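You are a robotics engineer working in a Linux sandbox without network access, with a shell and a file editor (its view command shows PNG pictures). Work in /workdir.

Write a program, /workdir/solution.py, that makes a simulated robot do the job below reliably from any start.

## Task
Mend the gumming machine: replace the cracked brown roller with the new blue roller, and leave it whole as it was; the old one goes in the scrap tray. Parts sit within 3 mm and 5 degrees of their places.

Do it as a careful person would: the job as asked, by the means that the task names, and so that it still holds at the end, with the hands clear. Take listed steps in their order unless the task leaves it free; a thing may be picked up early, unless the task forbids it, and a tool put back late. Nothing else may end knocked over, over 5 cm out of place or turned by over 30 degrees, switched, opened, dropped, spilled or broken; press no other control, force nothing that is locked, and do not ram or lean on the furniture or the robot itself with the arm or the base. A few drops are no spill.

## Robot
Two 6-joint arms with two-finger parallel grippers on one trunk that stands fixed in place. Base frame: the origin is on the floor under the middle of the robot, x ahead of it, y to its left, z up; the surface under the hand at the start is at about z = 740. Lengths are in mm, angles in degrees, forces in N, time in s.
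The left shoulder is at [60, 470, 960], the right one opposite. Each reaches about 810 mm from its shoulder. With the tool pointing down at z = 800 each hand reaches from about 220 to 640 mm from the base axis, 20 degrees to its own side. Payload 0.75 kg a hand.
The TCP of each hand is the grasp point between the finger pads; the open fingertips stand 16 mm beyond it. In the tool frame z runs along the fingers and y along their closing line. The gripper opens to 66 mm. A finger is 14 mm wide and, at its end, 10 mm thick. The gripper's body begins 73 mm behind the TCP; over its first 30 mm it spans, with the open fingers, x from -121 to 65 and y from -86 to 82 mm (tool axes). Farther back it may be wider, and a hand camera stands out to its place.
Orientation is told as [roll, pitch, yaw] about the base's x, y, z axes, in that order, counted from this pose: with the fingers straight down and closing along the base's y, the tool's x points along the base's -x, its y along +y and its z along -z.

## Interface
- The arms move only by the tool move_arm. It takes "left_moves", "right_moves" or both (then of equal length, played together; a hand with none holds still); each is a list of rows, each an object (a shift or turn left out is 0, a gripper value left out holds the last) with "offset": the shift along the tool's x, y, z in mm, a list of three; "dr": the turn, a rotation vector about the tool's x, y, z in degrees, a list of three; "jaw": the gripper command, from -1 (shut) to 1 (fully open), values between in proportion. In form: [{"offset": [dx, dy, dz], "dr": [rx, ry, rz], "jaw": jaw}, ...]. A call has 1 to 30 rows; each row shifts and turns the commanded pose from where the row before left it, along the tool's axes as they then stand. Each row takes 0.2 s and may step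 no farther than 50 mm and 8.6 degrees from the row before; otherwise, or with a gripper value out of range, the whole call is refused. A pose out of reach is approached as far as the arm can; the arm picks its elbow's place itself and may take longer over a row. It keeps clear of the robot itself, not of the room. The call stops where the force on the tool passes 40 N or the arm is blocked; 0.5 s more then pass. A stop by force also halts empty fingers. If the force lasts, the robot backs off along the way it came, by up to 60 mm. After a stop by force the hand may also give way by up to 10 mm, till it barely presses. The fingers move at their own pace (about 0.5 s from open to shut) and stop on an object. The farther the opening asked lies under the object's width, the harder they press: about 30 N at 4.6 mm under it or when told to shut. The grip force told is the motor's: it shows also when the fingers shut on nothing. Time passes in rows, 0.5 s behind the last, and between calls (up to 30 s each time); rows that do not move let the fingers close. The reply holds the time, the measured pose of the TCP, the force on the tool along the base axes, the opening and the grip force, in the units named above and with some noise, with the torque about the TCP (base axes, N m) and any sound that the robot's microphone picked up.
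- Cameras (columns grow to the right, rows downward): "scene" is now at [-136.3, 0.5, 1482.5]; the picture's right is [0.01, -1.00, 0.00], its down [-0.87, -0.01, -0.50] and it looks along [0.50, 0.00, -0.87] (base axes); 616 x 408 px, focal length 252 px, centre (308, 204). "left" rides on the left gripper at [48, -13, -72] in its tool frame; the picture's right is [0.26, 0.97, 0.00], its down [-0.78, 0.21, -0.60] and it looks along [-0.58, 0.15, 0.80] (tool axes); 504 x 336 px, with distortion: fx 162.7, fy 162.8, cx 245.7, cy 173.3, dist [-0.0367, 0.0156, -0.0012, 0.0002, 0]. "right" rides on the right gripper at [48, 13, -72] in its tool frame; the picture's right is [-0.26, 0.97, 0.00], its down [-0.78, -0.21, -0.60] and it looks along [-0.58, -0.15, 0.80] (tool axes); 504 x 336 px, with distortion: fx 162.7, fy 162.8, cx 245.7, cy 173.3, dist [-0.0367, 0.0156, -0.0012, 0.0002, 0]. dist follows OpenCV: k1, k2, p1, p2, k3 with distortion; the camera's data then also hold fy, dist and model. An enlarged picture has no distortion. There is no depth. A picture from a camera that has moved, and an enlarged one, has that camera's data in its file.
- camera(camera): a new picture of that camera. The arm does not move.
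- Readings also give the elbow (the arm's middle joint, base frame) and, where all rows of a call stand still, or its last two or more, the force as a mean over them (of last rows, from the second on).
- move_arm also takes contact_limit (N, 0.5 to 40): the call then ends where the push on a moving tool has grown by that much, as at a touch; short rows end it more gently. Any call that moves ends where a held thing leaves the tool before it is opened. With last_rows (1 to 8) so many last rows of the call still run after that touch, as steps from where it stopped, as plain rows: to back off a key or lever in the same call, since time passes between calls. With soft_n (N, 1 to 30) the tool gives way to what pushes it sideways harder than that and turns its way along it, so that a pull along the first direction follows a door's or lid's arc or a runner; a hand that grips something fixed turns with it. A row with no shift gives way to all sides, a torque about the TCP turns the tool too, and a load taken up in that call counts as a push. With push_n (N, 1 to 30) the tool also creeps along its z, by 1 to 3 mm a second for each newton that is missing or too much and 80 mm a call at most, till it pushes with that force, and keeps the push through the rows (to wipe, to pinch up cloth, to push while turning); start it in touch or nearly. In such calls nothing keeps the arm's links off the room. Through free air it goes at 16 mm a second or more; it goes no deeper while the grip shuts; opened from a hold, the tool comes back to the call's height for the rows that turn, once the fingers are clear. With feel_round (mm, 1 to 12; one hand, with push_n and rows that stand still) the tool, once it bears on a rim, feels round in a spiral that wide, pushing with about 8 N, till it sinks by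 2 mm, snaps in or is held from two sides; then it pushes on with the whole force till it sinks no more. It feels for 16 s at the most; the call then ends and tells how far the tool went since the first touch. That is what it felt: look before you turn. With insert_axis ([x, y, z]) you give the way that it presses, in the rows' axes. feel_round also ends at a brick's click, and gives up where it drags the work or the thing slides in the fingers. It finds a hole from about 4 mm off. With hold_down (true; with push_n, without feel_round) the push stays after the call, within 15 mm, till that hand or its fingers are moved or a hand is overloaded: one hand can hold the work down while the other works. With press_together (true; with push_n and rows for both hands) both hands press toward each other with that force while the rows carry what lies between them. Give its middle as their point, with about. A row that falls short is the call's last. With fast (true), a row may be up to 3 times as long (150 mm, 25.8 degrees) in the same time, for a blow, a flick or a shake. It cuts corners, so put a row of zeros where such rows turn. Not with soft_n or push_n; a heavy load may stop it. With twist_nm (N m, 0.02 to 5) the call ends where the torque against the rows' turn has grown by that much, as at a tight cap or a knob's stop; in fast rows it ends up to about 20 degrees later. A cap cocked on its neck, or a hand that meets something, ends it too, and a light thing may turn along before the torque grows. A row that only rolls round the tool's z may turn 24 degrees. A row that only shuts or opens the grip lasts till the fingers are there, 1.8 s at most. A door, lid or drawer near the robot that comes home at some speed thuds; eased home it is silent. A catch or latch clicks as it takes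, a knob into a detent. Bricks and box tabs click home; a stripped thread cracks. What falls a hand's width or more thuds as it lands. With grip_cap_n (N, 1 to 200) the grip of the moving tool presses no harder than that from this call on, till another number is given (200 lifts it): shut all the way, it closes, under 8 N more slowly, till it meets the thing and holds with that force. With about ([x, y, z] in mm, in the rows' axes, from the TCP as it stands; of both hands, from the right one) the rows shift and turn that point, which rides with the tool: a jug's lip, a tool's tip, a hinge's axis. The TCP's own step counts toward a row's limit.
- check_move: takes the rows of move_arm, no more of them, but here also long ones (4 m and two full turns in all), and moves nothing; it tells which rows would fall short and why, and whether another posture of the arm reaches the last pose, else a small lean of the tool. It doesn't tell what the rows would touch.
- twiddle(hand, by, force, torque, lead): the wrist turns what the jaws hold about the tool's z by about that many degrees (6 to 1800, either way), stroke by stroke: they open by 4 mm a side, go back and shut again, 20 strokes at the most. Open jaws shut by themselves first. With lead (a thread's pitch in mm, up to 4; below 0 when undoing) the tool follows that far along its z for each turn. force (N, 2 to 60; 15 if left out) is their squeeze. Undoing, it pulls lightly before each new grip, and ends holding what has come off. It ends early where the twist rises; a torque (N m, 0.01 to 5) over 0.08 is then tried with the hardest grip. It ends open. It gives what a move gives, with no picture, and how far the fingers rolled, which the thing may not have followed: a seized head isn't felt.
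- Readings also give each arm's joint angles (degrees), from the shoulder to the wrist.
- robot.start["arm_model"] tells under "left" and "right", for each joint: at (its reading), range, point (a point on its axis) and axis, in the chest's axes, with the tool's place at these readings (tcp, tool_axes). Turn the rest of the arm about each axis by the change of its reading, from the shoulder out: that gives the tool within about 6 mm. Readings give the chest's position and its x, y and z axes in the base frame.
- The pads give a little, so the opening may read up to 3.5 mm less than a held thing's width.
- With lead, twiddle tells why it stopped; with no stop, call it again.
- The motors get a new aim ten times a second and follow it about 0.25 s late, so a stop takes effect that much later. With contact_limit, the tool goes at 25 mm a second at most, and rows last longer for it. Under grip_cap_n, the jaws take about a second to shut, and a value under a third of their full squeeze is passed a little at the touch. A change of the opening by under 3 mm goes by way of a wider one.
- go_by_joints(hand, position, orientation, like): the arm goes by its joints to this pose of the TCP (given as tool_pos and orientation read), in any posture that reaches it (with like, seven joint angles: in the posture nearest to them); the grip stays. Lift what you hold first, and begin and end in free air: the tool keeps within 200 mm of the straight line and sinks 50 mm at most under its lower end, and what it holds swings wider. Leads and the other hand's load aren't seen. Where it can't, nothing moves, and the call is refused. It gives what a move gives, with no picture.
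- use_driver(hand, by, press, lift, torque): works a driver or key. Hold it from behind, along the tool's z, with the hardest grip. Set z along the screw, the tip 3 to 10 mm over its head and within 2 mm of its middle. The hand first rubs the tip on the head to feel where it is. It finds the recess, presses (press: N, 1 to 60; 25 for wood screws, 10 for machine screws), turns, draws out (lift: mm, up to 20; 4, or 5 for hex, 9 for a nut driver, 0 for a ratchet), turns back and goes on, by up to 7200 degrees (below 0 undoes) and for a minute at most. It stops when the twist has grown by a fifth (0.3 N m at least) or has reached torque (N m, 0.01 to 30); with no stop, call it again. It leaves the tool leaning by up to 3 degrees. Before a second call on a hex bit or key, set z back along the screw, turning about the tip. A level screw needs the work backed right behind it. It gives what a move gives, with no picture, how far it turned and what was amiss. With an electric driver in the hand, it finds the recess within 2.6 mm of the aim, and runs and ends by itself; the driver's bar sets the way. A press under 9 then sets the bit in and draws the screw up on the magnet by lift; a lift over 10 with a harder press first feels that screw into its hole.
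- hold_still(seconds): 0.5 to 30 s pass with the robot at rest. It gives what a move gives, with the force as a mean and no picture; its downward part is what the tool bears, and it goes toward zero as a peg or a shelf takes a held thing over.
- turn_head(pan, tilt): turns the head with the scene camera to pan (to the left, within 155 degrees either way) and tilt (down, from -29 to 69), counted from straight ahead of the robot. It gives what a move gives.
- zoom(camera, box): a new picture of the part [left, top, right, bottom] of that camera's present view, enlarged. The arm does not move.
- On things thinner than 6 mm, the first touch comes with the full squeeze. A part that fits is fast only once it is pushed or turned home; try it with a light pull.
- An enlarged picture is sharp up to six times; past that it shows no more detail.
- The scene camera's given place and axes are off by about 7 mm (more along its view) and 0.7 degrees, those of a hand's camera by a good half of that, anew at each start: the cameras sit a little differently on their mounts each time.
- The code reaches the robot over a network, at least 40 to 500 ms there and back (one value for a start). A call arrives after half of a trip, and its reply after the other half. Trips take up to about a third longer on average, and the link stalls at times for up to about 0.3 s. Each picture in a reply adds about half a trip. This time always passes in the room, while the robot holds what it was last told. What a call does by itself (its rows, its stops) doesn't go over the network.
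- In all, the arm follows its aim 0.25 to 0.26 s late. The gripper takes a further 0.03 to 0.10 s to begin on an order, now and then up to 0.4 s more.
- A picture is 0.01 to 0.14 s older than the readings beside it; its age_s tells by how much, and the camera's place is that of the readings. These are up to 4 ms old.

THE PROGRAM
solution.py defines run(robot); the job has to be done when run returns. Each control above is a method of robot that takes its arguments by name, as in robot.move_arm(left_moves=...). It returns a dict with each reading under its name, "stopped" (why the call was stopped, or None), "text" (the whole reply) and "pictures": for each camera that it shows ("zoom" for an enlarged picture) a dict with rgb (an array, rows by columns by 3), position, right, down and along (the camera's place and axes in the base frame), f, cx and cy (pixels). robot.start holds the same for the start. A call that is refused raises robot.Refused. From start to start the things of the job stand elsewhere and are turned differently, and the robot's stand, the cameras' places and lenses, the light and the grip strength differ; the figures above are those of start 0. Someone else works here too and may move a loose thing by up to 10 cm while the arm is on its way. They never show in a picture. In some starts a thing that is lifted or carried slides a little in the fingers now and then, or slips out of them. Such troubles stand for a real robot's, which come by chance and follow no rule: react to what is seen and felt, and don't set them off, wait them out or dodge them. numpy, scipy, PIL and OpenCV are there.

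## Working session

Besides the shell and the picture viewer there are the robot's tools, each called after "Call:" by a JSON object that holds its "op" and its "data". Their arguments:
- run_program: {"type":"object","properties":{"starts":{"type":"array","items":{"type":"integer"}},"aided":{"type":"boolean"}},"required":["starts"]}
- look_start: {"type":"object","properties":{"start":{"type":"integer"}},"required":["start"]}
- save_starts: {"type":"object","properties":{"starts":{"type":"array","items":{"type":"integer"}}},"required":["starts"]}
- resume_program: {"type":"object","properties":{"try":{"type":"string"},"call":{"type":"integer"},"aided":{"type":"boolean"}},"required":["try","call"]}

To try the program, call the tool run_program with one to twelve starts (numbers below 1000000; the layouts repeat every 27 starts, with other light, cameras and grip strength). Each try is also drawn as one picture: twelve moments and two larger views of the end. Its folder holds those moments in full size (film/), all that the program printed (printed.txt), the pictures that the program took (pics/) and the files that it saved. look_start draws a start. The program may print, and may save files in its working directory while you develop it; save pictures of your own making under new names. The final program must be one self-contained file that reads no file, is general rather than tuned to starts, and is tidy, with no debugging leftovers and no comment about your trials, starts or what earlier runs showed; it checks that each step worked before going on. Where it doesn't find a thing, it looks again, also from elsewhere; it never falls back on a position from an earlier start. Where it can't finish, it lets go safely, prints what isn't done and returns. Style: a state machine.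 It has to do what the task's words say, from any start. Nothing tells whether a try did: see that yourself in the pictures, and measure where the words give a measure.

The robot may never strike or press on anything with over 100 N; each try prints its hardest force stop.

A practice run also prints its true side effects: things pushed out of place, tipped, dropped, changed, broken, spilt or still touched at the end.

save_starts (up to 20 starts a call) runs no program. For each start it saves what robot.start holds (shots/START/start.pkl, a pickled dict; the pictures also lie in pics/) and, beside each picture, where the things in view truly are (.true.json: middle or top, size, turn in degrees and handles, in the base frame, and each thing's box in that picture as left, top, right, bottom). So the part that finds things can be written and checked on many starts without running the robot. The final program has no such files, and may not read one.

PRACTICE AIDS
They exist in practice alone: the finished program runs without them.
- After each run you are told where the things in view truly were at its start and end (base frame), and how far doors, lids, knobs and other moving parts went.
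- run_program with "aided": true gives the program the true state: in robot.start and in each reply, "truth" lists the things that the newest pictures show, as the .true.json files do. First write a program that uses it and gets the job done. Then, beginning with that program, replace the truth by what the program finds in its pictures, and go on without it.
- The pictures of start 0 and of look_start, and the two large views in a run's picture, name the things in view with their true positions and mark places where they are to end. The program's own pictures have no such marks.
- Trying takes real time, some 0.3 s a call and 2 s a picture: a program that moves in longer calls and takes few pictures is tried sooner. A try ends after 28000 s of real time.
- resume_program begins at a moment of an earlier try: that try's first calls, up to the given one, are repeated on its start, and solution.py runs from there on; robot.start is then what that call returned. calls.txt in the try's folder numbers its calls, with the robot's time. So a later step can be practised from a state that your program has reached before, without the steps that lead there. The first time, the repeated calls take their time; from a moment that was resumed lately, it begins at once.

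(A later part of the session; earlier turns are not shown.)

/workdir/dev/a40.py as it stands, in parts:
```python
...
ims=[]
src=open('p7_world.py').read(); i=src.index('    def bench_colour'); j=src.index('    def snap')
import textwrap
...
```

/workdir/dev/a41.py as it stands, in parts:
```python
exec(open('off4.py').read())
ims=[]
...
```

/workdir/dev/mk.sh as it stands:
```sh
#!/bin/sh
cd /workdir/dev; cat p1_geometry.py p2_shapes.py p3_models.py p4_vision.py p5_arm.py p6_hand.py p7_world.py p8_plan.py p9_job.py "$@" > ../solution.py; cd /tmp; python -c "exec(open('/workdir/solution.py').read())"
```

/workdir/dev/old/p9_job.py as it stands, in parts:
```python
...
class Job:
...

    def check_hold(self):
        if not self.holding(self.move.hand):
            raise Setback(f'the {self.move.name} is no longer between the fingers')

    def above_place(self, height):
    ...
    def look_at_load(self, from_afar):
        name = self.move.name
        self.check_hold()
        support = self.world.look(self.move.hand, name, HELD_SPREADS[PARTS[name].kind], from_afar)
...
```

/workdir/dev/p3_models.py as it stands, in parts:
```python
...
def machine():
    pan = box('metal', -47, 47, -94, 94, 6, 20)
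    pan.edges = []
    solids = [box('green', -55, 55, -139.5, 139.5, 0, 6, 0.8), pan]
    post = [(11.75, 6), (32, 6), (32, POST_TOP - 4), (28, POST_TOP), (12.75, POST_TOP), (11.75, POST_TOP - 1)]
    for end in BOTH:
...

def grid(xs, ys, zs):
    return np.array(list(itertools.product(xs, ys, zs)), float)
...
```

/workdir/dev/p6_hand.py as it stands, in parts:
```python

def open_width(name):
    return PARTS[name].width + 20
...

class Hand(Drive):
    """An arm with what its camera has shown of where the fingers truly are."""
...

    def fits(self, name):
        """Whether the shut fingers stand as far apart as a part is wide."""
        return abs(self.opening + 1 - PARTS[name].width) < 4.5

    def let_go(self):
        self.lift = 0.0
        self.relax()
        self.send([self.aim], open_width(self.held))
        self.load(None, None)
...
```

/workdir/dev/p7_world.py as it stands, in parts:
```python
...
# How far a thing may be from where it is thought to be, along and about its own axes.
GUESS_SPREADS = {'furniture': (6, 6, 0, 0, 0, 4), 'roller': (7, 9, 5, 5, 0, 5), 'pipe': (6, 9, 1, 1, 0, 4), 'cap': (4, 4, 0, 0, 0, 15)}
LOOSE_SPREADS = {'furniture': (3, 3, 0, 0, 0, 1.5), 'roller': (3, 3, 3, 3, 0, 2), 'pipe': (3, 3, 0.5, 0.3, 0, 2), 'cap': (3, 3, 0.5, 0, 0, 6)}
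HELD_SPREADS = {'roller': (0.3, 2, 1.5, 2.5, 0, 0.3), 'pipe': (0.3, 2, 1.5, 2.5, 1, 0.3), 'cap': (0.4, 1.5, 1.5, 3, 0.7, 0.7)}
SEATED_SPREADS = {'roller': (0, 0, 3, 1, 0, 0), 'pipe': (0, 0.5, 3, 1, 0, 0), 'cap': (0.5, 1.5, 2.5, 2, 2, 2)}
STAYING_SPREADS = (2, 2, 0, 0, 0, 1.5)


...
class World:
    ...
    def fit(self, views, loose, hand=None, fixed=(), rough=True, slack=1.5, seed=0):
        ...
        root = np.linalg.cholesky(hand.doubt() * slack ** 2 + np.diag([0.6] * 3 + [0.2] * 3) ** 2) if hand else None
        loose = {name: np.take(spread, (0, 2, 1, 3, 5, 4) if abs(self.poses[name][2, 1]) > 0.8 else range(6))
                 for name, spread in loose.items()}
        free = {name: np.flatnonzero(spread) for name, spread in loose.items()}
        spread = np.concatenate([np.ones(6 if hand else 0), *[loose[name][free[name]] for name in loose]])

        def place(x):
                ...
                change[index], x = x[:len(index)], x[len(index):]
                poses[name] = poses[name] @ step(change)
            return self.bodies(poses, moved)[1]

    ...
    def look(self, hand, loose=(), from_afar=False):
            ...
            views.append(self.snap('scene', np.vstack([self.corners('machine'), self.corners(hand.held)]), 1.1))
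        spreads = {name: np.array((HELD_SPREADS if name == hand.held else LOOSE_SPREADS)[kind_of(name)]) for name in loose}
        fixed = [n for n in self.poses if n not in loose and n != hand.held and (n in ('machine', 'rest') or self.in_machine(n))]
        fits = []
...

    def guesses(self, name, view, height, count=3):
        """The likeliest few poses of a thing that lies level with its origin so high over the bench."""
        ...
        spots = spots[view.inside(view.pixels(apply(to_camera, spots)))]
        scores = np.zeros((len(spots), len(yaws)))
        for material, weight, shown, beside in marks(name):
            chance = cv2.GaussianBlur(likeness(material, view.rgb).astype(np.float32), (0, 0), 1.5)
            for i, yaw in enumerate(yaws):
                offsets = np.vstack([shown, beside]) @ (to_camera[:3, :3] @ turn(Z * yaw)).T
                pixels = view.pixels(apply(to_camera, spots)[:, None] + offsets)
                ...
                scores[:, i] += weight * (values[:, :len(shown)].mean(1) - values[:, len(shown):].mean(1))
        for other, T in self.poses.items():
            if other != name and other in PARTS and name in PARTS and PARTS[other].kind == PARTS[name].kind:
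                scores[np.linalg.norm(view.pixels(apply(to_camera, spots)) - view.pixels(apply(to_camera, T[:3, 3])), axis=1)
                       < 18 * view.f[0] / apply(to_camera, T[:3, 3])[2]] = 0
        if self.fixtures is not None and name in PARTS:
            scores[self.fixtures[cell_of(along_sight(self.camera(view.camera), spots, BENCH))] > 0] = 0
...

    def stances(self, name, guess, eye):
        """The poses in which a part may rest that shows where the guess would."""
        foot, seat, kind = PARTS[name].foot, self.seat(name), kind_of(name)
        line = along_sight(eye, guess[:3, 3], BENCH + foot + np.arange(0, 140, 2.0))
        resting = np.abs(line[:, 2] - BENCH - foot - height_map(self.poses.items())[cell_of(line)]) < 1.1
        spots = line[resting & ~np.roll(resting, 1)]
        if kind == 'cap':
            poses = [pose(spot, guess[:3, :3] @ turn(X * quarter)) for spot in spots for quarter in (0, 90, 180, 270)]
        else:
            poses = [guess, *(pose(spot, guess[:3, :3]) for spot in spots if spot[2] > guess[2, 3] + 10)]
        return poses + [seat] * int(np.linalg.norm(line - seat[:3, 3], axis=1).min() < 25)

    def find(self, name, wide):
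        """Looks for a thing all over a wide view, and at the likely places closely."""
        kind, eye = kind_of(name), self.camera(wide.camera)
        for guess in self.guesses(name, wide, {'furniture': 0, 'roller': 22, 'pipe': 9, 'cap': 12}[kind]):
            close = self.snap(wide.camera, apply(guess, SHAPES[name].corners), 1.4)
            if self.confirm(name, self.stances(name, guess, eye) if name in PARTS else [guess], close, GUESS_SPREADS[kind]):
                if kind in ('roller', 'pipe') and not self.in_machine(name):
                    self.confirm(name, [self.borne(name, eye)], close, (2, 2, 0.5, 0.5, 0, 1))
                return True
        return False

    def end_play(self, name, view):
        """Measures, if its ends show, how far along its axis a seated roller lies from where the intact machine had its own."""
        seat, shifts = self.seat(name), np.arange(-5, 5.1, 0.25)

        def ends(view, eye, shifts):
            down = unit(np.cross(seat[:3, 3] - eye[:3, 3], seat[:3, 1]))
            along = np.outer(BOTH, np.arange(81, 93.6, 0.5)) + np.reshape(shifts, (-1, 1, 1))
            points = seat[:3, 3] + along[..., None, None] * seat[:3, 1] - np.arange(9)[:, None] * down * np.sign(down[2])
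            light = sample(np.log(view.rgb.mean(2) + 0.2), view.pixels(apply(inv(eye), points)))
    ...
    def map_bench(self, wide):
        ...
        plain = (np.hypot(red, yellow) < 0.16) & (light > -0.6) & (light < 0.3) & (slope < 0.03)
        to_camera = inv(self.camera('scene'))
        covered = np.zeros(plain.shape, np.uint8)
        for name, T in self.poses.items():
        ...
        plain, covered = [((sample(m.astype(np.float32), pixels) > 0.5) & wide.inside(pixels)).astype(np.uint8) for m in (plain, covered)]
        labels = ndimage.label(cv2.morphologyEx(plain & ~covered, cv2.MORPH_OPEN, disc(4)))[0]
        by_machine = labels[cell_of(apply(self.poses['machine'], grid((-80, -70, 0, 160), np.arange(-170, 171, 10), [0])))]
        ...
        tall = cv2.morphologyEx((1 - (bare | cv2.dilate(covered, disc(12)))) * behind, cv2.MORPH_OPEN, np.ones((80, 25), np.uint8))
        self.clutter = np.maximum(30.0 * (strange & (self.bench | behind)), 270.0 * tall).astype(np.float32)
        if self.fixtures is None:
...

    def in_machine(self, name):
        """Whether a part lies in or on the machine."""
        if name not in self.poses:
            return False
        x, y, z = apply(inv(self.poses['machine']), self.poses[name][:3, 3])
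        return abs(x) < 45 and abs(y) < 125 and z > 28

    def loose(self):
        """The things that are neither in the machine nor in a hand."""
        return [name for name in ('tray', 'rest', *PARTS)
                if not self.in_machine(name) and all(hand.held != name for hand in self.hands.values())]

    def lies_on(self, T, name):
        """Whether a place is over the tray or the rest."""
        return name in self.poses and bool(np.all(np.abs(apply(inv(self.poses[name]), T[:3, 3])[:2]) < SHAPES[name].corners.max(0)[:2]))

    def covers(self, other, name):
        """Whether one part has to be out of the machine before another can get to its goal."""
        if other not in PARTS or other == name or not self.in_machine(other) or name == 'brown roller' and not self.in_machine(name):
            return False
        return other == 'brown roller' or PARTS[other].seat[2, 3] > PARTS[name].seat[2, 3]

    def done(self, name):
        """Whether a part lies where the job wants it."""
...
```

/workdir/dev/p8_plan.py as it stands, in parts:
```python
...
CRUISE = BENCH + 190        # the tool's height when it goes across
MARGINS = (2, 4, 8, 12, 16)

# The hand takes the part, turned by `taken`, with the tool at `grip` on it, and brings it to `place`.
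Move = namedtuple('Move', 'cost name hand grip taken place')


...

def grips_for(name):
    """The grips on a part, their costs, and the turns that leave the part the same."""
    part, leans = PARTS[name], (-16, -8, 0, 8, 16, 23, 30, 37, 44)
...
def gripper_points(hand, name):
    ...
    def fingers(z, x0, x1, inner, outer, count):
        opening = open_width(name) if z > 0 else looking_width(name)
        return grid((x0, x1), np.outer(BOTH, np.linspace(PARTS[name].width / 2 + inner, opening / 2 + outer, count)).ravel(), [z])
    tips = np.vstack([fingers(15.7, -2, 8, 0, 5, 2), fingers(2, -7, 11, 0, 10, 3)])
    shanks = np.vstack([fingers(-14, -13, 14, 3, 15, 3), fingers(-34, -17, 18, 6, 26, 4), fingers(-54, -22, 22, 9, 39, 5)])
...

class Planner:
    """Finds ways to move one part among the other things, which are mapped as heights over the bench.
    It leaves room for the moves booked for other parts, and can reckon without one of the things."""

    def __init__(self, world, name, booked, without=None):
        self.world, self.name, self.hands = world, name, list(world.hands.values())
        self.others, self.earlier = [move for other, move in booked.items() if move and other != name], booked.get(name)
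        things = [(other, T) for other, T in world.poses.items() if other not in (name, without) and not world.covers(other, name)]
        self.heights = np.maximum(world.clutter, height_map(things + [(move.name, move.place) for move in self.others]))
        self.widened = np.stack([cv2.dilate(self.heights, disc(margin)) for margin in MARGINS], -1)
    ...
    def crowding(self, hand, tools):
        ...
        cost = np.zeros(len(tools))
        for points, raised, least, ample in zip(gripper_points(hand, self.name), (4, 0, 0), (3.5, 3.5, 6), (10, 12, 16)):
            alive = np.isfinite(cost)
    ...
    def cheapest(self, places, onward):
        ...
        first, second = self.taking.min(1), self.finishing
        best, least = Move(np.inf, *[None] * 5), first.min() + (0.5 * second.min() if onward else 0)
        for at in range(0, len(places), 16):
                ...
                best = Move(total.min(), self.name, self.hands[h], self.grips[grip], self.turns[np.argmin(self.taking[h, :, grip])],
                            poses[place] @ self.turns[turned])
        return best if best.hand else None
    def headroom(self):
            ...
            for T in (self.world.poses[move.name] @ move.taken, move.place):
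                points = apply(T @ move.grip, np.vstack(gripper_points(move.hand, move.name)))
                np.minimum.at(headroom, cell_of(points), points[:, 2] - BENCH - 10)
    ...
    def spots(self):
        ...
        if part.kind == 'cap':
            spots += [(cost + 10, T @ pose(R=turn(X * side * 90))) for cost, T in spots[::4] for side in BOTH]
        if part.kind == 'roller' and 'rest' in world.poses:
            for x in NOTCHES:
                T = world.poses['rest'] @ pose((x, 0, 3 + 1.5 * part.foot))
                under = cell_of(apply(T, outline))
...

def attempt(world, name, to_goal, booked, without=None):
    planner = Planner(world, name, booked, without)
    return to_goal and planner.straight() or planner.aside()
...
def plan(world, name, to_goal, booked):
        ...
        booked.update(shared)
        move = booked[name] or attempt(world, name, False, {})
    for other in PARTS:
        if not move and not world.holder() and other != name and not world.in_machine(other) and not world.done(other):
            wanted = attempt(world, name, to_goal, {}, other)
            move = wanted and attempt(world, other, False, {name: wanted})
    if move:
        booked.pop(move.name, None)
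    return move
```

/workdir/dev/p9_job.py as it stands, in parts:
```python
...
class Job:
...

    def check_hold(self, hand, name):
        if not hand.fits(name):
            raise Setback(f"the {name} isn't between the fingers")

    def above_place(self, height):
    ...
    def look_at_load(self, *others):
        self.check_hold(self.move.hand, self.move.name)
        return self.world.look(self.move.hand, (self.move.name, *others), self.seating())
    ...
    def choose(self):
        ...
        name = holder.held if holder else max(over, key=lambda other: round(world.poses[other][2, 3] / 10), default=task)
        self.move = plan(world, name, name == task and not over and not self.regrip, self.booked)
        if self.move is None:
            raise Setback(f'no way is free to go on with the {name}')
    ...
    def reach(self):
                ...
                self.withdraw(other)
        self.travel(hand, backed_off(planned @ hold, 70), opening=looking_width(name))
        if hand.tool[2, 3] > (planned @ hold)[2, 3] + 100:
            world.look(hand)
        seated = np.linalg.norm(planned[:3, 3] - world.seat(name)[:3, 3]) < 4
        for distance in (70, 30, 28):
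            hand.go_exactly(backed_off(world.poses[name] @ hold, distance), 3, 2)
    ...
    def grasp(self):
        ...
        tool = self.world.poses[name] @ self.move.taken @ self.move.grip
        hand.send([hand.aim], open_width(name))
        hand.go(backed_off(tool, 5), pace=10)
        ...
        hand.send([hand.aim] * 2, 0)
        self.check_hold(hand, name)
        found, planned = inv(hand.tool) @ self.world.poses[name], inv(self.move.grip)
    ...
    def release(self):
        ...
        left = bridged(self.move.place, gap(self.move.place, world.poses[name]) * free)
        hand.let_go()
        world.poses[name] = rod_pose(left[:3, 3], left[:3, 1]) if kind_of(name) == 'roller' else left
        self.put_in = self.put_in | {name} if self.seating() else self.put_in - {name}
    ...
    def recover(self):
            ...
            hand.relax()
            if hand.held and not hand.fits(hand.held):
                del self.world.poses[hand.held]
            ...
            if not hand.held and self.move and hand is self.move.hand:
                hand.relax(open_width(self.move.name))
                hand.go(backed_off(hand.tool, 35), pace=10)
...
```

```bash
cd /workdir/dev; python - <<'EOF'
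from ed import *
sub('p7_world.py',"self.clutter = np.maximum(30.0 * (strange & (self.bench | behind)), 270.0 * tall).astype(np.float32)",
"self.clutter = np.maximum(30.0 * (strange & (cv2.erode(self.bench, disc(8)) | behind)), 270.0 * tall).astype(np.float32)")
between('p6_hand.py',"def open_width(name):","class Hand(Drive)","")
sub('p6_hand.py',"""    def let_go(self):
        self.lift = 0.0
        self.relax()
        self.send([self.aim], open_width(self.held))""","""    def let_go(self, opening):
        self.lift = 0.0
        self.relax()
        self.send([self.aim], opening)""")
sub('p8_plan.py',"""# The hand takes the part, turned by `taken`, with the tool at `grip` on it, and brings it to `place`.
Move = namedtuple('Move', 'cost name hand grip taken place')
""","""LOOKING_WIDTH = 50          # the least opening at which a hand's camera sees enough between the fingers

# The hand takes the part, turned by `taken`, with the tool at `grip` on it, and brings it to `place`.
# Its fingers come and go at `opening`.
Move = namedtuple('Move', 'cost name hand grip taken place opening')
""")
sub('p8_plan.py',"""MARGINS = (2, 4, 8, 12, 16)

LOOKING""","""MARGINS = (2, 4, 8, 12, 16)
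LOOKING""")
between('p8_plan.py',"def grips_for(name):","class Planner:",'''def grips_for(name, tight):
    """The grips on a part, their costs, and the turns that leave the part the same."""
    part, leans = PARTS[name], (-16, -8, 0, 8, 16, 23, 30, 37, 44)
    flips = [pose(R=turn(Z * flip)) for flip in (0, 180)]
    rolls = [pose(R=turn(Y * roll)) @ flip for roll in (0, -12, 12, -24, 24) for flip in flips]
    if part.kind == 'cap':
        grips = [(pose(Z * 4, turn(X * quarter)) @ flip @ grip_on(lean, 0, 2.5), 0.0)
                 for quarter in (0, 90, 180, 270) for lean in (-34, -25, *leans) for flip in flips]
    else:
        slides = (0, 12, 25, 40, 55, 70)[:4 + tight * (2 if part.kind == 'pipe' else 1)]
        dips = ((6.5, 4) if part.kind == 'pipe' else (16, 11, 5))[:None if tight else -1]
        grips = [(grip_on(lean, slide, dip), (slide / 30) ** 2 * (part.weight + 0.5) + 0.25 * (dips[0] - dip))
                 for lean in leans for slide in np.unique(np.outer(BOTH, slides)) for dip in dips]
    if part.kind == 'pipe':
        grips = [(roll @ grip, cost) for grip, cost in grips for roll in rolls]
    return *map(np.array, zip(*grips)), np.array(rolls if part.kind == 'roller' else [np.eye(4)])


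def gripper_points(hand, name, opening):
    """Points on the fingertips, on the rest of the fingers and on the gripper's body, as it opens and shuts on a part."""
    def fingers(z, x0, x1, inner, outer, count):
        widest = opening if z > 0 else max(opening, LOOKING_WIDTH)
        return grid((x0, x1), np.outer(BOTH, np.linspace(PARTS[name].width / 2 + inner, widest / 2 + outer, count)).ravel(), [z])
    tips = np.vstack([fingers(15.7, -2, 8, 0, 4, 2), fingers(2, -7, 11, 0, 10, 3)])
    shanks = np.vstack([fingers(-14, -13, 14, 3, 15, 3), fingers(-34, -17, 18, 6, 26, 4), fingers(-54, -22, 22, 9, 39, 5)])
    body = np.vstack([grid((-28, -9, 9, 28), np.linspace(-86, 86, 11), [-73]), grid((-28, 28), (-86, 0, 86), [-102]),
                      grid(np.linspace(-121, -45, 6), (-24, -8, 8, 24), [-80]), grid([-121], (-24, 24), [-135]),
                      grid((42, 66), hand.sign * 13 + np.array([-11, 11]), (-68, -90)), grid((-35, 35), (-35, 35), (-150, -220))])
    return tips, shanks, body


''')
sub('p8_plan.py','''    It leaves room for the moves booked for other parts, and can reckon without one of the things."""

    def __init__(self, world, name, booked, without=None):
        self.world, self.name, self.hands = world, name, list(world.hands.values())
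''','''    It leaves room for the moves booked for other parts, and can reckon without one of the things.
    Where room is tight, it opens the fingers less, comes nearer to things and makes do with worse grips."""

    def __init__(self, world, name, booked, without=None, tight=False):
        self.world, self.name, self.hands = world, name, list(world.hands.values())
        self.opening, self.clearances = PARTS[name].width + (9 if tight else 20), (1.5, 1.5, 3.5) if tight else (3.5, 3.5, 6)
''')
sub('p8_plan.py',"grips_for(name)\n        holder","grips_for(name, tight)\n        holder")
sub('p8_plan.py',"zip(gripper_points(hand, self.name), (4, 0, 0), (3.5, 3.5, 6), (10, 12, 16))","zip(gripper_points(hand, self.name, self.opening), (4, 0, 0), self.clearances, (10, 12, 16))")
sub('p8_plan.py',"Move(np.inf, *[None] * 5)","Move(np.inf, *[None] * 6)")
sub('p8_plan.py',"poses[place] @ self.turns[turned])","poses[place] @ self.turns[turned], self.opening)")
sub('p8_plan.py',"gripper_points(move.hand, move.name)","gripper_points(move.hand, move.name, move.opening)")
sub('p8_plan.py',"""def attempt(world, name, to_goal, booked, without=None):
    planner = Planner(world, name, booked, without)""","""def attempt(world, name, to_goal, booked, without=None, tight=False):
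    planner = Planner(world, name, booked, without, tight)""")
sub('p8_plan.py',"""        move = booked[name] or attempt(world, name, False, {})
    for other in PARTS:
        if not move and not world.holder() and other != name and not world.in_machine(other) and not world.done(other):
            wanted = attempt(world, name, to_goal, {}, other)
            move = wanted and attempt(world, other, False, {name: wanted})
""","""        move = booked[name]
    neighbours = [part for part in world.loose() if part in PARTS and part != name and not world.done(part) and not world.holder()]
    for tight in (False, True):
        move = move or attempt(world, name, to_goal, {}, None, tight)
        for other in neighbours:
            wanted = not move and attempt(world, name, to_goal, {}, other, tight)
            move = move or wanted and attempt(world, other, False, {name: wanted}, None, tight)
""")
sub('p8_plan.py',"""        booked.pop(move.name, None)
    return move""","""        booked.pop(move.name, None)
    return move or None""")
f='p9_job.py'
sub(f,"opening=looking_width(name))","opening=max(self.move.opening, LOOKING_WIDTH))")
sub(f,"hand.send([hand.aim], open_width(name))","hand.send([hand.aim], self.move.opening)")
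sub(f,"        hand.let_go()\n        world.poses","        hand.let_go(self.move.opening)\n        world.poses")
sub(f,"                hand.let_go()\n","                hand.let_go(self.move.opening)\n")
sub(f,"hand.relax(open_width(self.move.name))","hand.relax(self.move.opening)")
sub(f,"            hand.let_go()\n            hand.go(back","            hand.let_go(PARTS[hand.held].width + 12)\n            hand.go(back")
EOF
grep -n "open_width\|looking_width\|let_go" p*.py; cat maps.py
cat > a42.py <<'EOF'
# Monte Carlo of the planner with moved and rolled things
exec(open('off4.py').read())
import time
RUNS={**{s:18 for s in range(8)},**{s:19 for s in (8,9,10,11,13,14,15,17,18,19)}}
def setup(s):
    D=pickle.load(open(f'/workdir/runs/{RUNS[s]:03d}_start{s}/log.pkl','rb')); r=Fake(s); hands={k:Hand(r,k) for k in ('left','right')}
    for k,h in hands.items(): h.faults=D['faults'][k]
    W=World(r,hands); W.poses,W.bench,c=D['maps'][0]; c=c.astype(np.float32); W.poses=dict(W.poses)
    c[(c==30)&(cv2.erode(W.bench,disc(8))==0)&(CELLS[...,0]<W.poses['machine'][0,3]+70)]=0; W.clutter=c
    return W
def free(W,name,T,margin):
    mine=height_map([(name,T)])>0; others=np.maximum(W.clutter,height_map([t for t in W.poses.items() if t[0]!=name]))>0
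    mine=cv2.dilate(mine.astype(np.uint8),disc(margin))>0 if margin else mine
    return not (mine&others).any() and W.bench[mine].all()
def shove(W,name,rng):
    for _ in range(40):
        a=rng.uniform(0,6.28); T=shifted(W.poses[name],rng.uniform(40,100)*np.array([np.cos(a),np.sin(a),0]))
        if name in PARTS: T=flat(T[0,3],T[1,3],BENCH+PARTS[name].foot,yaw_of(T))
        if free(W,name,T,6): W.poses[name]=T; return True
def play(s,seed):
    rng=np.random.default_rng([s,seed]); W=setup(s); booked={}; out=[]; when=rng.integers(3,11)
    for k in range(20):
        task=W.next_part()
        if task is None: return out,W,True
        over=[o for o in PARTS if W.covers(o,task)]; name=max(over,key=lambda o:round(W.poses[o][2,3]/10),default=task)
        if k>=when and (not W.in_machine(name) or name=='brown roller'):
            who='tray' if name=='brown roller' else name
            if shove(W,who,rng): when=99; out.append('[%s moved]'%who)
        m=plan(W,name,name==task and not over,booked)
        if not m: out.append('FAIL '+name); return out,W,False
        out.append('%s%s%s:%.0f'%(m.name[:2],m.hand.side[0].upper(),'*'*(m.opening<PARTS[m.name].width+15),m.cost)); T=m.place
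        if kind_of(m.name)=='roller': T=rod_pose(T[:3,3],T[:3,1])
        W.poses[m.name]=T
        if kind_of(m.name)=='roller' and abs(T[2,3]-BENCH-PARTS[m.name].foot)<1:
            d=rng.normal(0,14)
            for _ in range(int(abs(d)/2)):
                T=T@pose(X*2*np.sign(d))
                if free(W,m.name,T,0): W.poses[m.name]=T
                else: break
    out.append('LOOP'); return out,W,False
if __name__=='__main__':
    seed=int(sys.argv[1]); ims=[]
    for s in map(int,sys.argv[2:]) if sys.argv[2:] else RUNS:
        t=time.time(); out,W,ok=play(s,seed); print(s,seed,' '.join(out),'%.0fs'%(time.time()-t),flush=True)
        if not ok: pickle.dump(W.poses,open(f'/tmp/fail_{s}_{seed}.pkl','wb')); Image.fromarray(show_map(W)).save(f'/tmp/fail_{s}_{seed}.png')
EOF
export OMP_NUM_THREADS=1 OPENBLAS_NUM_THREADS=1; python a41.py; (python a42.py 0 > /tmp/mc0.txt 2>&1 &) ; (python a42.py 1 > /tmp/mc1.txt 2>&1 &); sleep 200; cat /tmp/mc0.txt /tmp/mc1.txt
```

```text
p6_hand.py:31:    def let_go(self, opening):
p9_job.py:283:        hand.let_go(self.move.opening)
p9_job.py:301:                hand.let_go(self.move.opening)
p9_job.py:317:            hand.let_go(PARTS[hand.held].width + 12)
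import sys,pickle,glob,numpy as np,cv2
from util import tile
for f in ('p1_geometry','p2_shapes','p3_models','p4_vision','p5_arm','p6_hand','p7_world','p8_plan'): exec(open(f'/workdir/dev/{f}.py').read())
def mapim(poses,bench,clutter,extra={}):
    im=np.zeros(bench.shape+(3,),np.uint8); im[bench>0]=(200,185,160); im[clutter>0]=(120,60,120); im[clutter>100]=(255,0,255)
    col=dict(green=(60,130,110),metal=(150,150,150),chrome=(150,150,150),brown=(100,60,20),blue=(30,80,230),brass=(200,150,0),white=(255,255,255),red=(230,30,30),wood=(220,160,80),yellow=(240,210,0))
    for n,T in [*poses.items(),*extra.items()]:
        for s in SHAPES[n].solids:
            i,j=cell_of(apply(T,s.corners)); cv2.fillConvexPoly(im,cv2.convexHull(np.c_[j,i].astype(np.int32)),col[s.material])
    return im[::-1,::-1].copy()
if __name__=='__main__':
    ims=[]
    for d in sorted(glob.glob(f'/workdir/runs/{int(sys.argv[1]):03d}_*')):
        m=pickle.load(open(d+'/log.pkl','rb'))['maps']
        if m: im=mapim(*m[0]); cv2.putText(im,d.split('_')[-1],(4,20),0,.6,(0,255,0),2); ims.append(im)
    tile(ims,int(sys.argv[2]))
9 [299.6 160.4 752. ] [0.2 1.3] [0.2 0.7] True 348
15 [316.1 151.8 755. ] [inf inf] [inf 1.6] False 2
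18 [449.5 -13.8 837. ] [inf inf] [0.4 0.4] False 0
0 0 leR:4 riR:3 piR:7 stR:11 brR:2 blL:13 blR:6 stR:3 piR:3 [left cap moved] leR:2 riR:1 30s
1 0 leL:3 riR:3 piL:3 stL:3 brR:6 blL:10 stL:2 [pipe moved] piL:2 leL:1 riR:1 31s
2 0 leL:2 riR:1 piR:3 stL:14 brR:2 blL:5 stL:8 piR:2 leL:0 [right cap moved] riR:0 29s
3 0 leR:2 riR:2 piR:6 stR:9 brR:2 blL:13 stR*:6 piR:2 leR:1 [right cap moved] riR:0 35s
4 0 leL:3 riR:1 piR:5 stL:7 brR:2 blL:8 blL:5 stL:8 [pipe moved] piR:5 leL:1 riR:0 22s
5 0 leL:2 riR:2 piR:3 stL:13 brR:2 blL:6 stL:8 piR:2 [left cap moved] leL:5 riR:1 30s
6 0 leL:3 riR:2 piL:8 stL:5 brR:4 blL:16 stL:5 [pipe moved] piR:3 leL:1 riR:0 23s
0 1 leR:4 riR:3 piR:7 stR:11 brR:2 blL:13 blR:10 [steel roller moved] stL:24 stR:6 piR:3 leR:2 riR:1 31s
1 1 leL:3 riR:3 piL:3 stL:3 brR:6 blL:10 stL:2 [pipe moved] piL:2 leL:1 riR:1 28s
2 1 leL:2 riR:1 piR:3 stL:14 brR:2 [blue roller moved] blL:12 stL:8 piR:2 leL:0 riR:0 30s
3 1 leR:2 riR:2 piR:6 stR:9 brR:2 blL:13 stR:2 piR:2 leR:1 riR:0 30s
4 1 leL:3 riR:1 piR:5 stL:7 brR:2 blL:8 blL:5 stL:8 [pipe moved] piR:6 leL:1 riR:0 28s
5 1 leL:2 riR:2 piR:3 stL:13 [tray moved] brR:2 blL:6 stL:8 piR:2 leL:0 riR:1 28s
6 1 leL:3 riR:2 piL:8 stL:5 [tray moved] brR:3 blL:16 stL:5 piL:3 leL:1 riR:0 21s
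```

```bash
sleep 240; tail -n +8 /tmp/mc0.txt; tail -n +8 /tmp/mc1.txt; cd /workdir/dev; python - <<'EOF'
import pickle
L=pickle.load(open('/workdir/runs/019_start18/log.pkl','rb'))['log']
for t in [x[2]['truth'] for x in L if x[2].get('truth')][-1]: print(t)
EOF
```

```text
7 0 leL:3 riR:1 piR:4 stR:14 brR:2 blR:7 stR:3 piR:2 leL:1 riR:0 24s
8 0 leL:1 riR:1 piL:7 stL:4 brR:6 blR:7 stL:2 piL:2 [left cap moved] FAIL left cap 25s
9 0 leL:1 riR:2 piR:6 stR:10 brR:1 blL:11 [steel roller moved] stR:6 piR:3 leL:0 riR:0 39s
10 0 leL:2 riR:1 piL:5 stL:14 brR:4 blL:5 stL:8 piL:2 leL:0 [right cap moved] riR:0 35s
11 0 leL:1 riR:2 piR:5 stR:10 [tray moved] brR:2 blL:7 stR*:3 piR:2 leL:0 riR:0 34s
13 0 leR:2 riR:2 piR:9 stR:11 brR:3 blL:12 stR:2 piR:3 leR:1 riR:0 31s
14 0 leL:2 riR:2 piR:4 stL:9 [tray moved] brR:3 blL:4 stL:5 piR:2 leL:0 riR:0 31s
15 0 leR:3 riR:5 piR:7 stR:15 brR:3 blR:6 stR:2 piR:2 leR:0 riR:1 25s
17 0 leL:2 riR:1 piL:7 stR:10 brR:3 blL:3 stR:3 piL:3 [left cap moved] leL:0 riR:0 33s
18 0 leL:3 riR:2 piL:6 stR:13 brR:3 blL:5 stR:5 piL:2 leL:0 riR:0 33s
7 1 leL:3 riR:1 piR:4 stR:14 brR:2 blR:7 stR:4 piR:2 leL:1 [right cap moved] riR:0 25s
8 1 leL:1 riR:1 piL:7 stL:4 brR:6 blR:7 stL:2 piL:2 leL:0 [right cap moved] riR:3 24s
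9 1 leL:1 riR:2 piR:6 stR:10 brR:1 blL:11 [steel roller moved] stR*:4 piR:3 leL:0 riR:0 45s
10 1 leL:2 riR:1 piL:5 stL:14 brR:4 blL:5 stL:4 piL:2 leL:0 riR:0 35s
11 1 leL:1 riR:2 piR:5 stR:10 brR:2 blL:7 [steel roller moved] stR:2 piR:2 leL:0 riR:0 35s
13 1 leR:2 riR:2 piR:9 stR:11 brR:3 blL:12 stR:2 piR:3 leR:1 riR:0 30s
14 1 leL:2 riR:2 piR:4 stL:9 [tray moved] brR:3 blL:4 stL:5 piR:2 leL:0 riR:0 31s
15 1 leR:3 riR:5 piR:7 stR:15 brR:3 blR:6 stR:7 piR:2 [left cap moved] leL:3 riR:1 26s
17 1 leL:2 riR:1 piL:7 stR:10 [tray moved] brR:2 blL:3 stR:3 piL:3 leL:0 riR:0 34s
{'name': 'new blue roller', 'centre': [450.0, 234.0, 767.0], 'size': [240.0, 36.0, 36.0], 'yaw': 24.0, 'tilt': 34, 'foot_top_z': [742.0, 792.0]}
{'name': 'steel roller', 'centre': [452.0, -5.0, 819.0], 'size': [240.0, 30.0, 30.0], 'yaw': -90.0, 'tilt': 0, 'foot_top_z': [804.0, 834.0]}
{'name': 'gum pipe', 'centre': [453.0, 123.0, 838.0], 'size': [226.0, 28.0, 18.0], 'yaw': -93.0, 'tilt': 61, 'foot_top_z': [765.0, 910.0]}
{'name': 'keeper cap', 'centre': [313.0, 146.0, 752.0], 'size': [24.0, 38.0, 24.0], 'yaw': -119.0, 'tilt': 0, 'foot_top_z': [740.0, 764.0]}
{'name': 'keeper cap', 'centre': [462.0, -335.0, 752.0], 'size': [24.0, 38.0, 24.0], 'yaw': -90.0, 'tilt': 0, 'foot_top_z': [740.0, 764.0]}
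{'name': 'cracked brown roller', 'centre': [452.0, -5.0, 786.0], 'size': [240.0, 36.0, 36.0], 'yaw': -90.0, 'tilt': 0, 'foot_top_z': [768.0, 804.0]}
{'name': 'scrap', 'top': [500.0, -231.0, 744.0], 'size': [124.0, 284.0], 'yaw': -92.0}
{'name': 'test plate', 'centre': [377.0, -483.0, 749.0], 'size': [200.0, 150.0, 18.0], 'yaw': -90.0, 'tilt': 0, 'foot_top_z': [740.0, 758.0]}
{'name': 'head clamp bar', 'centre': [502.0, -483.0, 746.0], 'size': [190.0, 22.0, 13.0], 'yaw': -90.0, 'tilt': 0, 'foot_top_z': [740.0, 753.0]}
{'name': 'tail clamp bar', 'centre': [557.0, -505.0, 747.0], 'size': [240.0, 18.0, 15.0], 'yaw': -90.0, 'tilt': 0, 'foot_top_z': [740.0, 755.0]}
{'name': 'roller rest', 'centre': [470.0, 246.0, 750.0], 'size': [170.0, 230.0, 21.0], 'yaw': -73.0, 'tilt': 0, 'foot_top_z': [740.0, 761.0]}
```

View /tmp/fail_8_0.png

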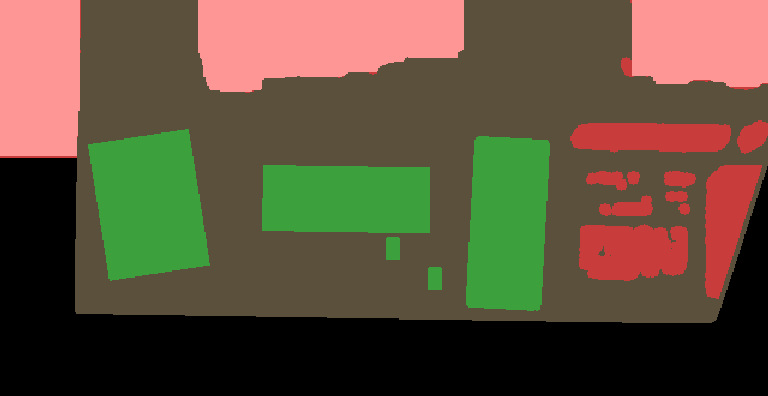

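```bash
cd /workdir/dev; python - <<'EOF'
exec(open('off2.py').read())
P=pickle.load(open('/tmp/fail_8_0.pkl','rb')); M=inv(P['machine']); print(P['machine'][:3,3])
for n,T in P.items(): print(n,(M@T)[:3,3],yaw_of(T))
EOF
tail -2 /tmp/mc0.txt /tmp/mc1.txt 2>/dev/null; tail -n 2 /tmp/mc0.txt;  tail -n 2 /tmp/mc1.txt
```

```text
[467.6  42.5 740. ]
machine [0. 0. 0.] -0.9463255962157118
brown roller [ -36.1 -269.9   22. ] 86.8521837532981
steel roller [ 0.  0. 79.] 179.0536744037843
pipe [  0.   0. 113.] -0.9463255962157118
left cap [-81.  -78.9  12. ] -0.0
right cap [-130. -150.   12.] -0.0
tray [ -36.1 -269.9    0. ] -93.1478162467019
rest [-14.8 328.5   0. ] 8.951771577932142
blue roller [ 0.  0. 46.] -0.9463255962157118
17 0 leL:2 riR:1 piL:7 stR:10 brR:3 blL:3 stR:3 piL:3 [left cap moved] leL:0 riR:0 33s
18 0 leL:3 riR:2 piL:6 stR:13 brR:3 blL:5 stR:5 piL:2 leL:0 riR:0 33s
17 1 leL:2 riR:1 piL:7 stR:10 [tray moved] brR:2 blL:3 stR:3 piL:3 leL:0 riR:0 34s
18 1 leL:3 riR:2 piL:6 stR:13 brR:3 blL:5 stR:4 piL:2 leL:0 riR:0 32s
```

```bash
cd /workdir/dev; python - <<'EOF'
from ed import *
f='p3_models.py'
sub(f,"""    pan = box('metal', -47, 47, -94, 94, 6, 20)
    pan.edges = []
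    solids = [box('green', -55, 55, -139.5, 139.5, 0, 6, 0.8), pan]
""","""    pan = [box('metal', -47, 47, -94, 94, 6, 8), *(box('metal', side * 45, side * 47, -94, 94, 6, 20) for side in BOTH),
           *(box('metal', -47, 47, end * 92, end * 94, 6, 20) for end in BOTH)]
    for solid in pan:
        solid.edges = []
    solids = [box('green', -55, 55, -139.5, 139.5, 0, 6, 0.8), *pan]
""")
sub(f,"""def grid(xs, ys, zs):""","""def width_at(name, grip):
    \"\"\"How wide a part is between the pads of a tool with this pose on it.\"\"\"
    return 24 if PARTS[name].kind == 'cap' and abs(grip[1, 1]) > 0.7 else PARTS[name].width


def grid(xs, ys, zs):""")
f='p6_hand.py'
sub(f,'''    def fits(self, name):
        """Whether the shut fingers stand as far apart as a part is wide."""
        return abs(self.opening + 1 - PARTS[name].width) < 4.5
''','''    def holds(self, name, grip):
        """Whether the shut fingers stand as far apart as a part is wide at a grip."""
        return abs(self.opening + 1 - width_at(name, grip)) < 4.5
''')
f='p8_plan.py'
sub(f,"""    rolls = [pose(R=turn(Y * roll)) @ flip for roll in (0, -12, 12, -24, 24) for flip in flips]
    if part.kind == 'cap':
        grips = [(pose(Z * 4, turn(X * quarter)) @ flip @ grip_on(lean, 0, 2.5), 0.0)
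                 for quarter in (0, 90, 180, 270) for lean in (-34, -25, *leans) for flip in flips]
""","""    on_edge = (-64, 64) if tight and part.kind == 'pipe' else ()
    rolls = [pose(R=turn(Y * roll)) @ flip for roll in (0, -12, 12, -24, 24, *on_edge) for flip in flips]
    if part.kind == 'cap':
        grips = [(pose(Z * 4, turn(Z * across) @ turn(X * quarter)) @ flip @ grip_on(lean, 0, 2.5), across / 30)
                 for across in (0, 90)[:1 + tight] for quarter in (0, 90, 180, 270) for lean in (-34, -25, *leans) for flip in flips]
""")
sub(f,"""        widest = opening if z > 0 else max(opening, LOOKING_WIDTH)
        return grid((x0, x1), np.outer(BOTH, np.linspace(PARTS[name].width / 2 + inner, widest / 2 + outer, count)).ravel(), [z])
""","""        return grid((x0, x1), np.outer(BOTH, np.linspace(PARTS[name].width / 2 + inner, opening / 2 + outer, count)).ravel(), [z])
""")
sub(f,"""            spots += [(cost + 10, T @ pose(R=turn(X * side * 90))) for cost, T in spots[::4] for side in BOTH]
""","""            spots += [(cost + 10, T @ pose(R=turn(X * side * 90))) for cost, T in spots[::4] for side in BOTH]
        if part.kind == 'pipe' and abs(world.poses[self.name][2, 0]) > 0.7:
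            spots += [(cost + 10, T @ pose(Z * 7, turn(Y * side * 40))) for cost, T in spots[::4] for side in BOTH]
""")
f='p7_world.py'
sub(f,"GUESS_SPREADS = {'furniture': (6, 6, 0, 0, 0, 4), 'roller': (7, 9, 5, 5, 0, 5), 'pipe': (6, 9, 1, 1, 0, 4), 'cap': (4, 4, 0, 0, 0, 15)}",
      "GUESS_SPREADS = {'furniture': (6, 6, 0, 0, 0, 4), 'roller': (7, 11, 5, 5, 0, 5), 'pipe': (6, 11, 4, 5, 0, 5), 'cap': (4, 4, 0, 0, 0, 15)}")
sub(f,"'pipe': (3, 3, 0.5, 0.3, 0, 2)","'pipe': (3, 3, 1, 0.5, 0, 2)")
sub(f,"STAYING_SPREADS = (2, 2, 0, 0, 0, 1.5)","STAYING_SPREADS = (2, 2, 0, 0, 0, 1.5)\nTUMBLED_SPREADS = (3, 3, 3, 3, 8, 3)")
sub(f,"""        loose = {name: np.take(spread, (0, 2, 1, 3, 5, 4) if abs(self.poses[name][2, 1]) > 0.8 else range(6))
                 for name, spread in loose.items()}
""","")
sub(f,"*[loose[name][free[name]] for name in loose]])","*[np.take(loose[name], free[name]) for name in loose]])")
sub(f,"""                poses[name] = poses[name] @ step(change)
""","""                resting = kind_of(name) == 'cap' and not (hand and hand.held == name)
                poses[name] = bridged(poses[name], change) if resting else poses[name] @ step(change)
""")
sub(f,"""        spreads = {name: np.array((HELD_SPREADS if name == hand.held else LOOSE_SPREADS)[kind_of(name)]) for name in loose}
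""","""        spreads = {name: np.array(HELD_SPREADS[kind_of(name)] if name == hand.held else
                                  TUMBLED_SPREADS if self.tumbled(name) else LOOSE_SPREADS[kind_of(name)]) for name in loose}
""")
sub(f,"""        scores = np.zeros((len(spots), len(yaws)))
        for material, weight, shown, beside in marks(name):
            chance = cv2.GaussianBlur(likeness(material, view.rgb).astype(np.float32), (0, 0), 1.5)
""","""        scores = np.zeros((len(spots), len(yaws)))
        unexplained = 1 - self.covered(view, [other for other in self.poses if other in PARTS and other != name])
        for material, weight, shown, beside in marks(name):
            chance = cv2.GaussianBlur((likeness(material, view.rgb) * unexplained).astype(np.float32), (0, 0), 1.5)
""")
between(f,"        for other, T in self.poses.items():\n            if other != name and other in PARTS and name in PARTS","        if self.fixtures is not None","")
sub(f,"""    def guesses(self, name, view, height, count=3):""",'''    def covered(self, view, names):
        """Marks the pixels of a view that show some things."""
        covered = np.zeros(view.size[::-1], np.uint8)
        for name in names:
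            for solid in SHAPES[name].solids:
                pixels = view.pixels(apply(inv(self.camera(view.camera)) @ self.poses[name], solid.corners))
                cv2.fillConvexPoly(covered, cv2.convexHull(np.rint(pixels).astype(np.int32)), 1)
        return covered

    def guesses(self, name, view, height, count=4):''')
between(f,"        to_camera = inv(self.camera('scene'))\n        covered = np.zeros(plain.shape","        labels = ndimage","""        pixels = wide.pixels(apply(inv(self.camera('scene')), CELLS))
        plain, covered = [((sample(mask.astype(np.float32), pixels) > 0.5) & wide.inside(pixels)).astype(np.uint8)
                          for mask in (plain, self.covered(wide, self.poses))]
""")
between(f,"    def stances(self, name, guess, eye):","    def end_play(",'''    def stances(self, name, guess, eye):
        """Poses of a part that show about as the guess would: a cap on each of its faces, a rod sloping to or from the eye."""
        line = along_sight(eye, guess[:3, 3], BENCH + np.arange(10, 160, 2.0))
        if kind_of(name) == 'cap':
            over = line[:, 2] - BENCH - height_map(self.poses.items())[cell_of(line)]
            faces = [(12, turn(X * quarter)) for quarter in (0, 90, 180, 270)]
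            faces += [(19, turn(Z * yaw) @ turn(Y * 90)) for yaw in range(0, 360, 45)]
            poses = [pose(spot - Z * (gap - foot), guess[:3, :3] @ R) for foot, R in faces
                     for spot, gap in zip(line, over) if -0.5 <= gap - foot < 1.5]
        else:
            away = unit(np.cross(guess[:3, 1], np.cross(line[0] - line[1], guess[:3, 1])))
            poses = [guess, *(rod_pose(line[30], guess[:3, 1] + slope * away) for slope in (-0.8, -0.4, 0, 0.4, 0.8))]
        return poses + [self.seat(name)] * int(np.linalg.norm(line - self.seat(name)[:3, 3], axis=1).min() < 25)

    def find(self, name, wide):
        """Looks for a thing all over a wide view, and at the likely places closely."""
        kind, eye = kind_of(name), self.camera(wide.camera)
        for guess in self.guesses(name, wide, {'furniture': 0, 'roller': 22, 'pipe': 9, 'cap': 12}[kind]):
            close = self.snap(wide.camera, apply(guess, SHAPES[name].corners), 1.4)
            if self.confirm(name, self.stances(name, guess, eye) if name in PARTS else [guess], close, GUESS_SPREADS[kind], 0.45):
                if kind == 'roller' and not self.seated(name):
                    self.confirm(name, [self.borne(name, eye)], close, (2, 2, 0.5, 0.5, 0, 1))
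                if kind == 'pipe' and not self.seated(name):
                    borne = self.borne(name, eye)
                    self.confirm(name, [borne @ pose(R=turn(Y * roll)) for roll in (0, -45, 45, 90)], close, (2, 2, 1, 0.5, 12, 1))
                    if self.poses[name][2, 2] > 0.95 and abs(borne[2, 1]) < 0.03:
                        self.poses[name] = flat(*self.poses[name][:3, 3], yaw_of(self.poses[name]))
                return True
        return False

''')
between(f,"    def in_machine(self, name):","    def lies_on(",'''    def in_machine(self, name):
        """Whether a part lies in or on the machine, if only with one end."""
        if name not in self.poses:
            return False
        along = np.outer((0, -0.9, -0.5, 0.5, 0.9), Y * SHAPES[name].corners[:, 1].max())
        x, y, z = apply(inv(self.poses['machine']) @ self.poses[name], along).T
        return bool(np.any((np.abs(x) < 45) & (np.abs(y) < 125) & (z > (15, 45, 45, 45, 45))))

    def seated(self, name):
        """Whether a part is in its seat, or nearly."""
        return name in PARTS and name in self.poses and np.linalg.norm(self.poses[name][:3, 3] - self.seat(name)[:3, 3]) < 5

    def tumbled(self, name):
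        """Whether a part that isn't round lies on none of its broad faces."""
        up = np.abs(self.poses[name][2, :3])
        return {'pipe': up[2], 'cap': up.max()}.get(kind_of(name), 1) < 0.995

    def loose(self):
        """The things that are neither in their seats nor in a hand."""
        return [name for name in ('tray', 'rest', *PARTS)
                if not self.seated(name) and all(hand.held != name for hand in self.hands.values())]

''')
sub(f,"""        if other not in PARTS or other == name or not self.in_machine(other) or name == 'brown roller' and not self.in_machine(name):
            return False
""","""        if other not in PARTS or other == name or not self.in_machine(other):
            return False
        if name == 'brown roller':
            return self.in_machine(name) and self.poses[other][2, 3] > self.poses[name][2, 3]
""")
f='p9_job.py'
sub(f,'''    def check_hold(self, hand, name):
        if not hand.fits(name):
            raise Setback(f"the {name} isn't between the fingers")
''','''    def check_hold(self):
        if not self.move.hand.holds(self.move.name, self.move.grip):
            raise Setback(f"the {self.move.name} isn't between the fingers")
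''')
s=open(f).read().replace("self.check_hold(hand, name)","self.check_hold()").replace("self.check_hold(self.move.hand, self.move.name)","self.check_hold()"); open(f,'w').write(s)
sub(f,"not hand.fits(hand.held)","not hand.holds(hand.held, inv(hand.grip))")
sub(f,"        seated = np.linalg.norm(planned[:3, 3] - world.seat(name)[:3, 3]) < 4\n","        seated = world.seated(name)\n")
sub(f,"""        self.move = plan(world, name, name == task and not over and not self.regrip, self.booked)
""","""        self.regrip |= not holder and world.tumbled(name)
        self.move = plan(world, name, name == task and not over and not self.regrip, self.booked)
""")
EOF
cat > a43.py <<'EOF'
exec(open('off4.py').read())
F=last_fits()
D,W=state_at(19,18,122); del W.poses['pipe']; W.fixtures=np.zeros_like(W.bench); W.fixtures=cv2.dilate((W.clutter>0).astype(np.uint8),disc(10))
M=inv(W.poses['machine'])
for g in W.guesses('pipe',D['wide'],9): print((M@g)[:3,3],yaw_of(g))
# no close view of the right place exists: enlarge the wide one
p=D['pic'](D['k'])
def fake(camera,points,margin=1.25):
    v=D['wide']; px=v.pixels(apply(inv(W.camera('scene')),points)); c=(px.min(0)+px.max(0))/2; s=min(v.size/(np.ptp(px,axis=0)*margin))
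    q=dict(p); A=np.array([[s,0,v.size[0]/2-s*c[0]],[0,s,v.size[1]/2-s*c[1]]]); q['rgb']=cv2.warpAffine(p['rgb'],A,tuple(v.size),flags=cv2.INTER_CUBIC)
    q['f']=p['f']*s; q['cx']=(p['cx']-.5)*s+A[0,2]+.5; q['cy']=(p['cy']-.5)*s+A[1,2]+.5; return View(q,'scene',W.colour['scene'])
W.snap=fake
print(W.find('pipe',D['wide']))
for f in F: print('%.2f %d'%(f.support['pipe'],f.count['pipe']),(M@f.frames['pipe'])[:3,3],f.frames['pipe'][:3,1].round(2)*100,f.frames['pipe'][2,2]*100)
T=W.poses['pipe']; print((M@T)[:3,3],yaw_of(T),np.degrees(np.arcsin(T[2,1])),np.degrees(np.arccos(T[2,2])),'truth 1,128,98 yaw -3 tilt 61',W.in_machine('pipe'))
m=plan(W,'pipe',False,{}); print(m and (m.cost,m.hand.side,m.opening,(M@T@m.taken@m.grip)[:3,2:].T,(M@m.place)[:3,2:].T))
tile([draw(max(F[:12],key=lambda f:f.score)),draw(max(F[-8:],key=lambda f:f.score))],2)
EOF
python a43.py
```

```text
[ 87.7 134.1   9. ] 29.999999999999996
[  54.7 -490.     9. ] -0.0
[ 63.5 182.    9. ] 29.999999999999996
[111.9  86.3   9. ] 22.500000000000004
False
0.37 129 [ 84.6 136.5   8. ] [-48.  88.   2.] 99.98253580806372
0.33 159 [ 23.2 128.2  74.8] [-68.  67.  32.] 94.50959661876581
0.33 159 [ 30.1 123.3  70.4] [-60.  77.  19.] 98.1572712481961
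0.28 164 [ 26.5 132.3  69.5] [-48.  88.  -0.] 99.99999146491973
0.26 155 [ 29.1 134.4  66.4] [-25.  93. -26.] 96.4567379243363
0.27 148 [ 31.  132.1  65.9] [ -7.  90. -43.] 90.20109398271393
0.38 131 [ 85.  135.7   8. ] [-49.  87.   3.] 99.9601576303909
0.33 159 [ 23.3 128.1  74.7] [-68.  66.  32.] 94.44171453163229
0.32 159 [ 30.1 123.3  70.4] [-60.  77.  19.] 98.16330796731305
0.29 164 [ 27.  132.   69.1] [-49.  87.   1.] 99.9942351394435
0.28 160 [ 27.7 134.3  66.7] [-27.  93. -25.] 96.70963632144061
0.27 146 [ 30.7 133.   65.7] [-10.  91. -40.] 91.6300147330208
0.37 167 [  53.6 -486.3    7.3] [-18.  95.  24.] 97.13287076955588
0.35 168 [   0.5 -444.2   70.3] [-28.  90.  34.] 93.96652622438403
0.36 168 [   1.5 -446.7   69.2] [-26.  92.  31.] 95.11113102700776
0.33 170 [   1.6 -461.    69.3] [-14.  98.  17.] 98.61159296357872
0.31 173 [  -2.6 -469.5   74.5] [ 14.  97. -18.] 98.41595269801178
0.27 169 [  -1.2 -458.7   72.6] [ 54.  53. -65.] 74.43205471252998
0.36 167 [  53.6 -486.5    7.3] [-18.  95.  24.] 97.09418176452884
0.38 156 [  -2.2 -430.3   73.6] [-35.  84.  42.] 90.83189116215053
0.36 168 [   1.5 -446.8   69.2] [-26.  92.  31.] 95.12087984841531
0.37 168 [   2.3 -453.5   68.3] [-20.  95.  24.] 96.96353958852902
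0.30 159 [  -3.4 -470.6   75.4] [ 18.  96. -22.] 97.47385933254087
0.30 156 [  -5.3 -466.3   77.7] [ 46.  68. -57.] 82.34397291119386
0.39 91 [ 68.  167.6   8.3] [-47.  88.  -0.] 99.99971687433622
0.37 120 [ 19.6 155.4  63.1] [-74.  37.  55.] 83.11535545299266
0.35 144 [ 25.1 146.5  62.5] [-73.  49.  48.] 87.58861689698608
0.28 163 [ 19.1 143.5  69.6] [-46.  89.   1.] 99.9973274022183
0.34 161 [ 14.  142.4  75.6] [-24.  94. -25.] 96.8725270959841
0.39 124 [  9.8 150.5  75.7] [  6.  86. -51.] 85.78022108316478
0.34 106 [ 67.5 171.2   7.2] [-53.  84.   8.] 99.69480922723018
0.39 124 [ 20.2 154.7  62.8] [-74.  38.  55.] 83.22819256273634
0.35 152 [ 30.3 139.7  60.9] [-71.  57.  41.] 91.18616003162822
0.20 164 [ 17.9 148.1  69.4] [-47.  88.  -1.] 99.99585263610479
0.40 139 [ 16.6 138.7  75. ] [ -9.  92. -39.] 91.9227920620056
0.33 138 [  8.7 155.4  74.2] [ -7.  91. -41.] 91.2333248089441
0.37 124 [ 88.  134.7   5.5] [-45.  89.  -2.] 99.97329810379115
0.24 122 [50.5 85.1 71.5] [-74.  40.  53.] 84.13297771637338
0.30 152 [ 39.1 101.7  73.5] [-71.  57.  40.] 91.23184440840691
0.27 151 [ 36.2 118.9  67.4] [-44.  90.  -5.] 99.85380392899701
0.28 153 [ 42.5 132.2  54. ] [-17.  93. -34.] 93.9808865075492
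0.35 118 [ 54.3 110.8  54.5] [ 25.  72. -65.] 75.33299524923402
0.40 123 [ 87.9 135.2   5.4] [-45.  89.  -2.] 99.974073737791
0.25 123 [50.4 85.3 71.6] [-74.  41.  53.] 84.18056594749575
0.31 152 [ 38.9 101.8  73.5] [-71.  57.  40.] 91.13032614248414
0.34 121 [ 28.7 133.4  66.8] [-45.  89.  -3.] 99.94240955713097
0.28 154 [ 42.5 132.2  54. ] [-17.  93. -34.] 93.95613359366376
0.27 144 [55.2 98.4 59.8] [ 25.  71. -66.] 74.74893080861962Traceback (most recent call last):
  File "/workdir/dev/a43.py", line 15, in <module>
    T=W.poses['pipe']; print((M@T)[:3,3],yaw_of(T),np.degrees(np.arcsin(T[2,1])),np.degrees(np.arccos(T[2,2])),'truth 1,128,98 yaw -3 tilt 61',W.in_machine('pipe'))
      ~~~~~~~^^^^^^^^
KeyError: 'pipe'
```

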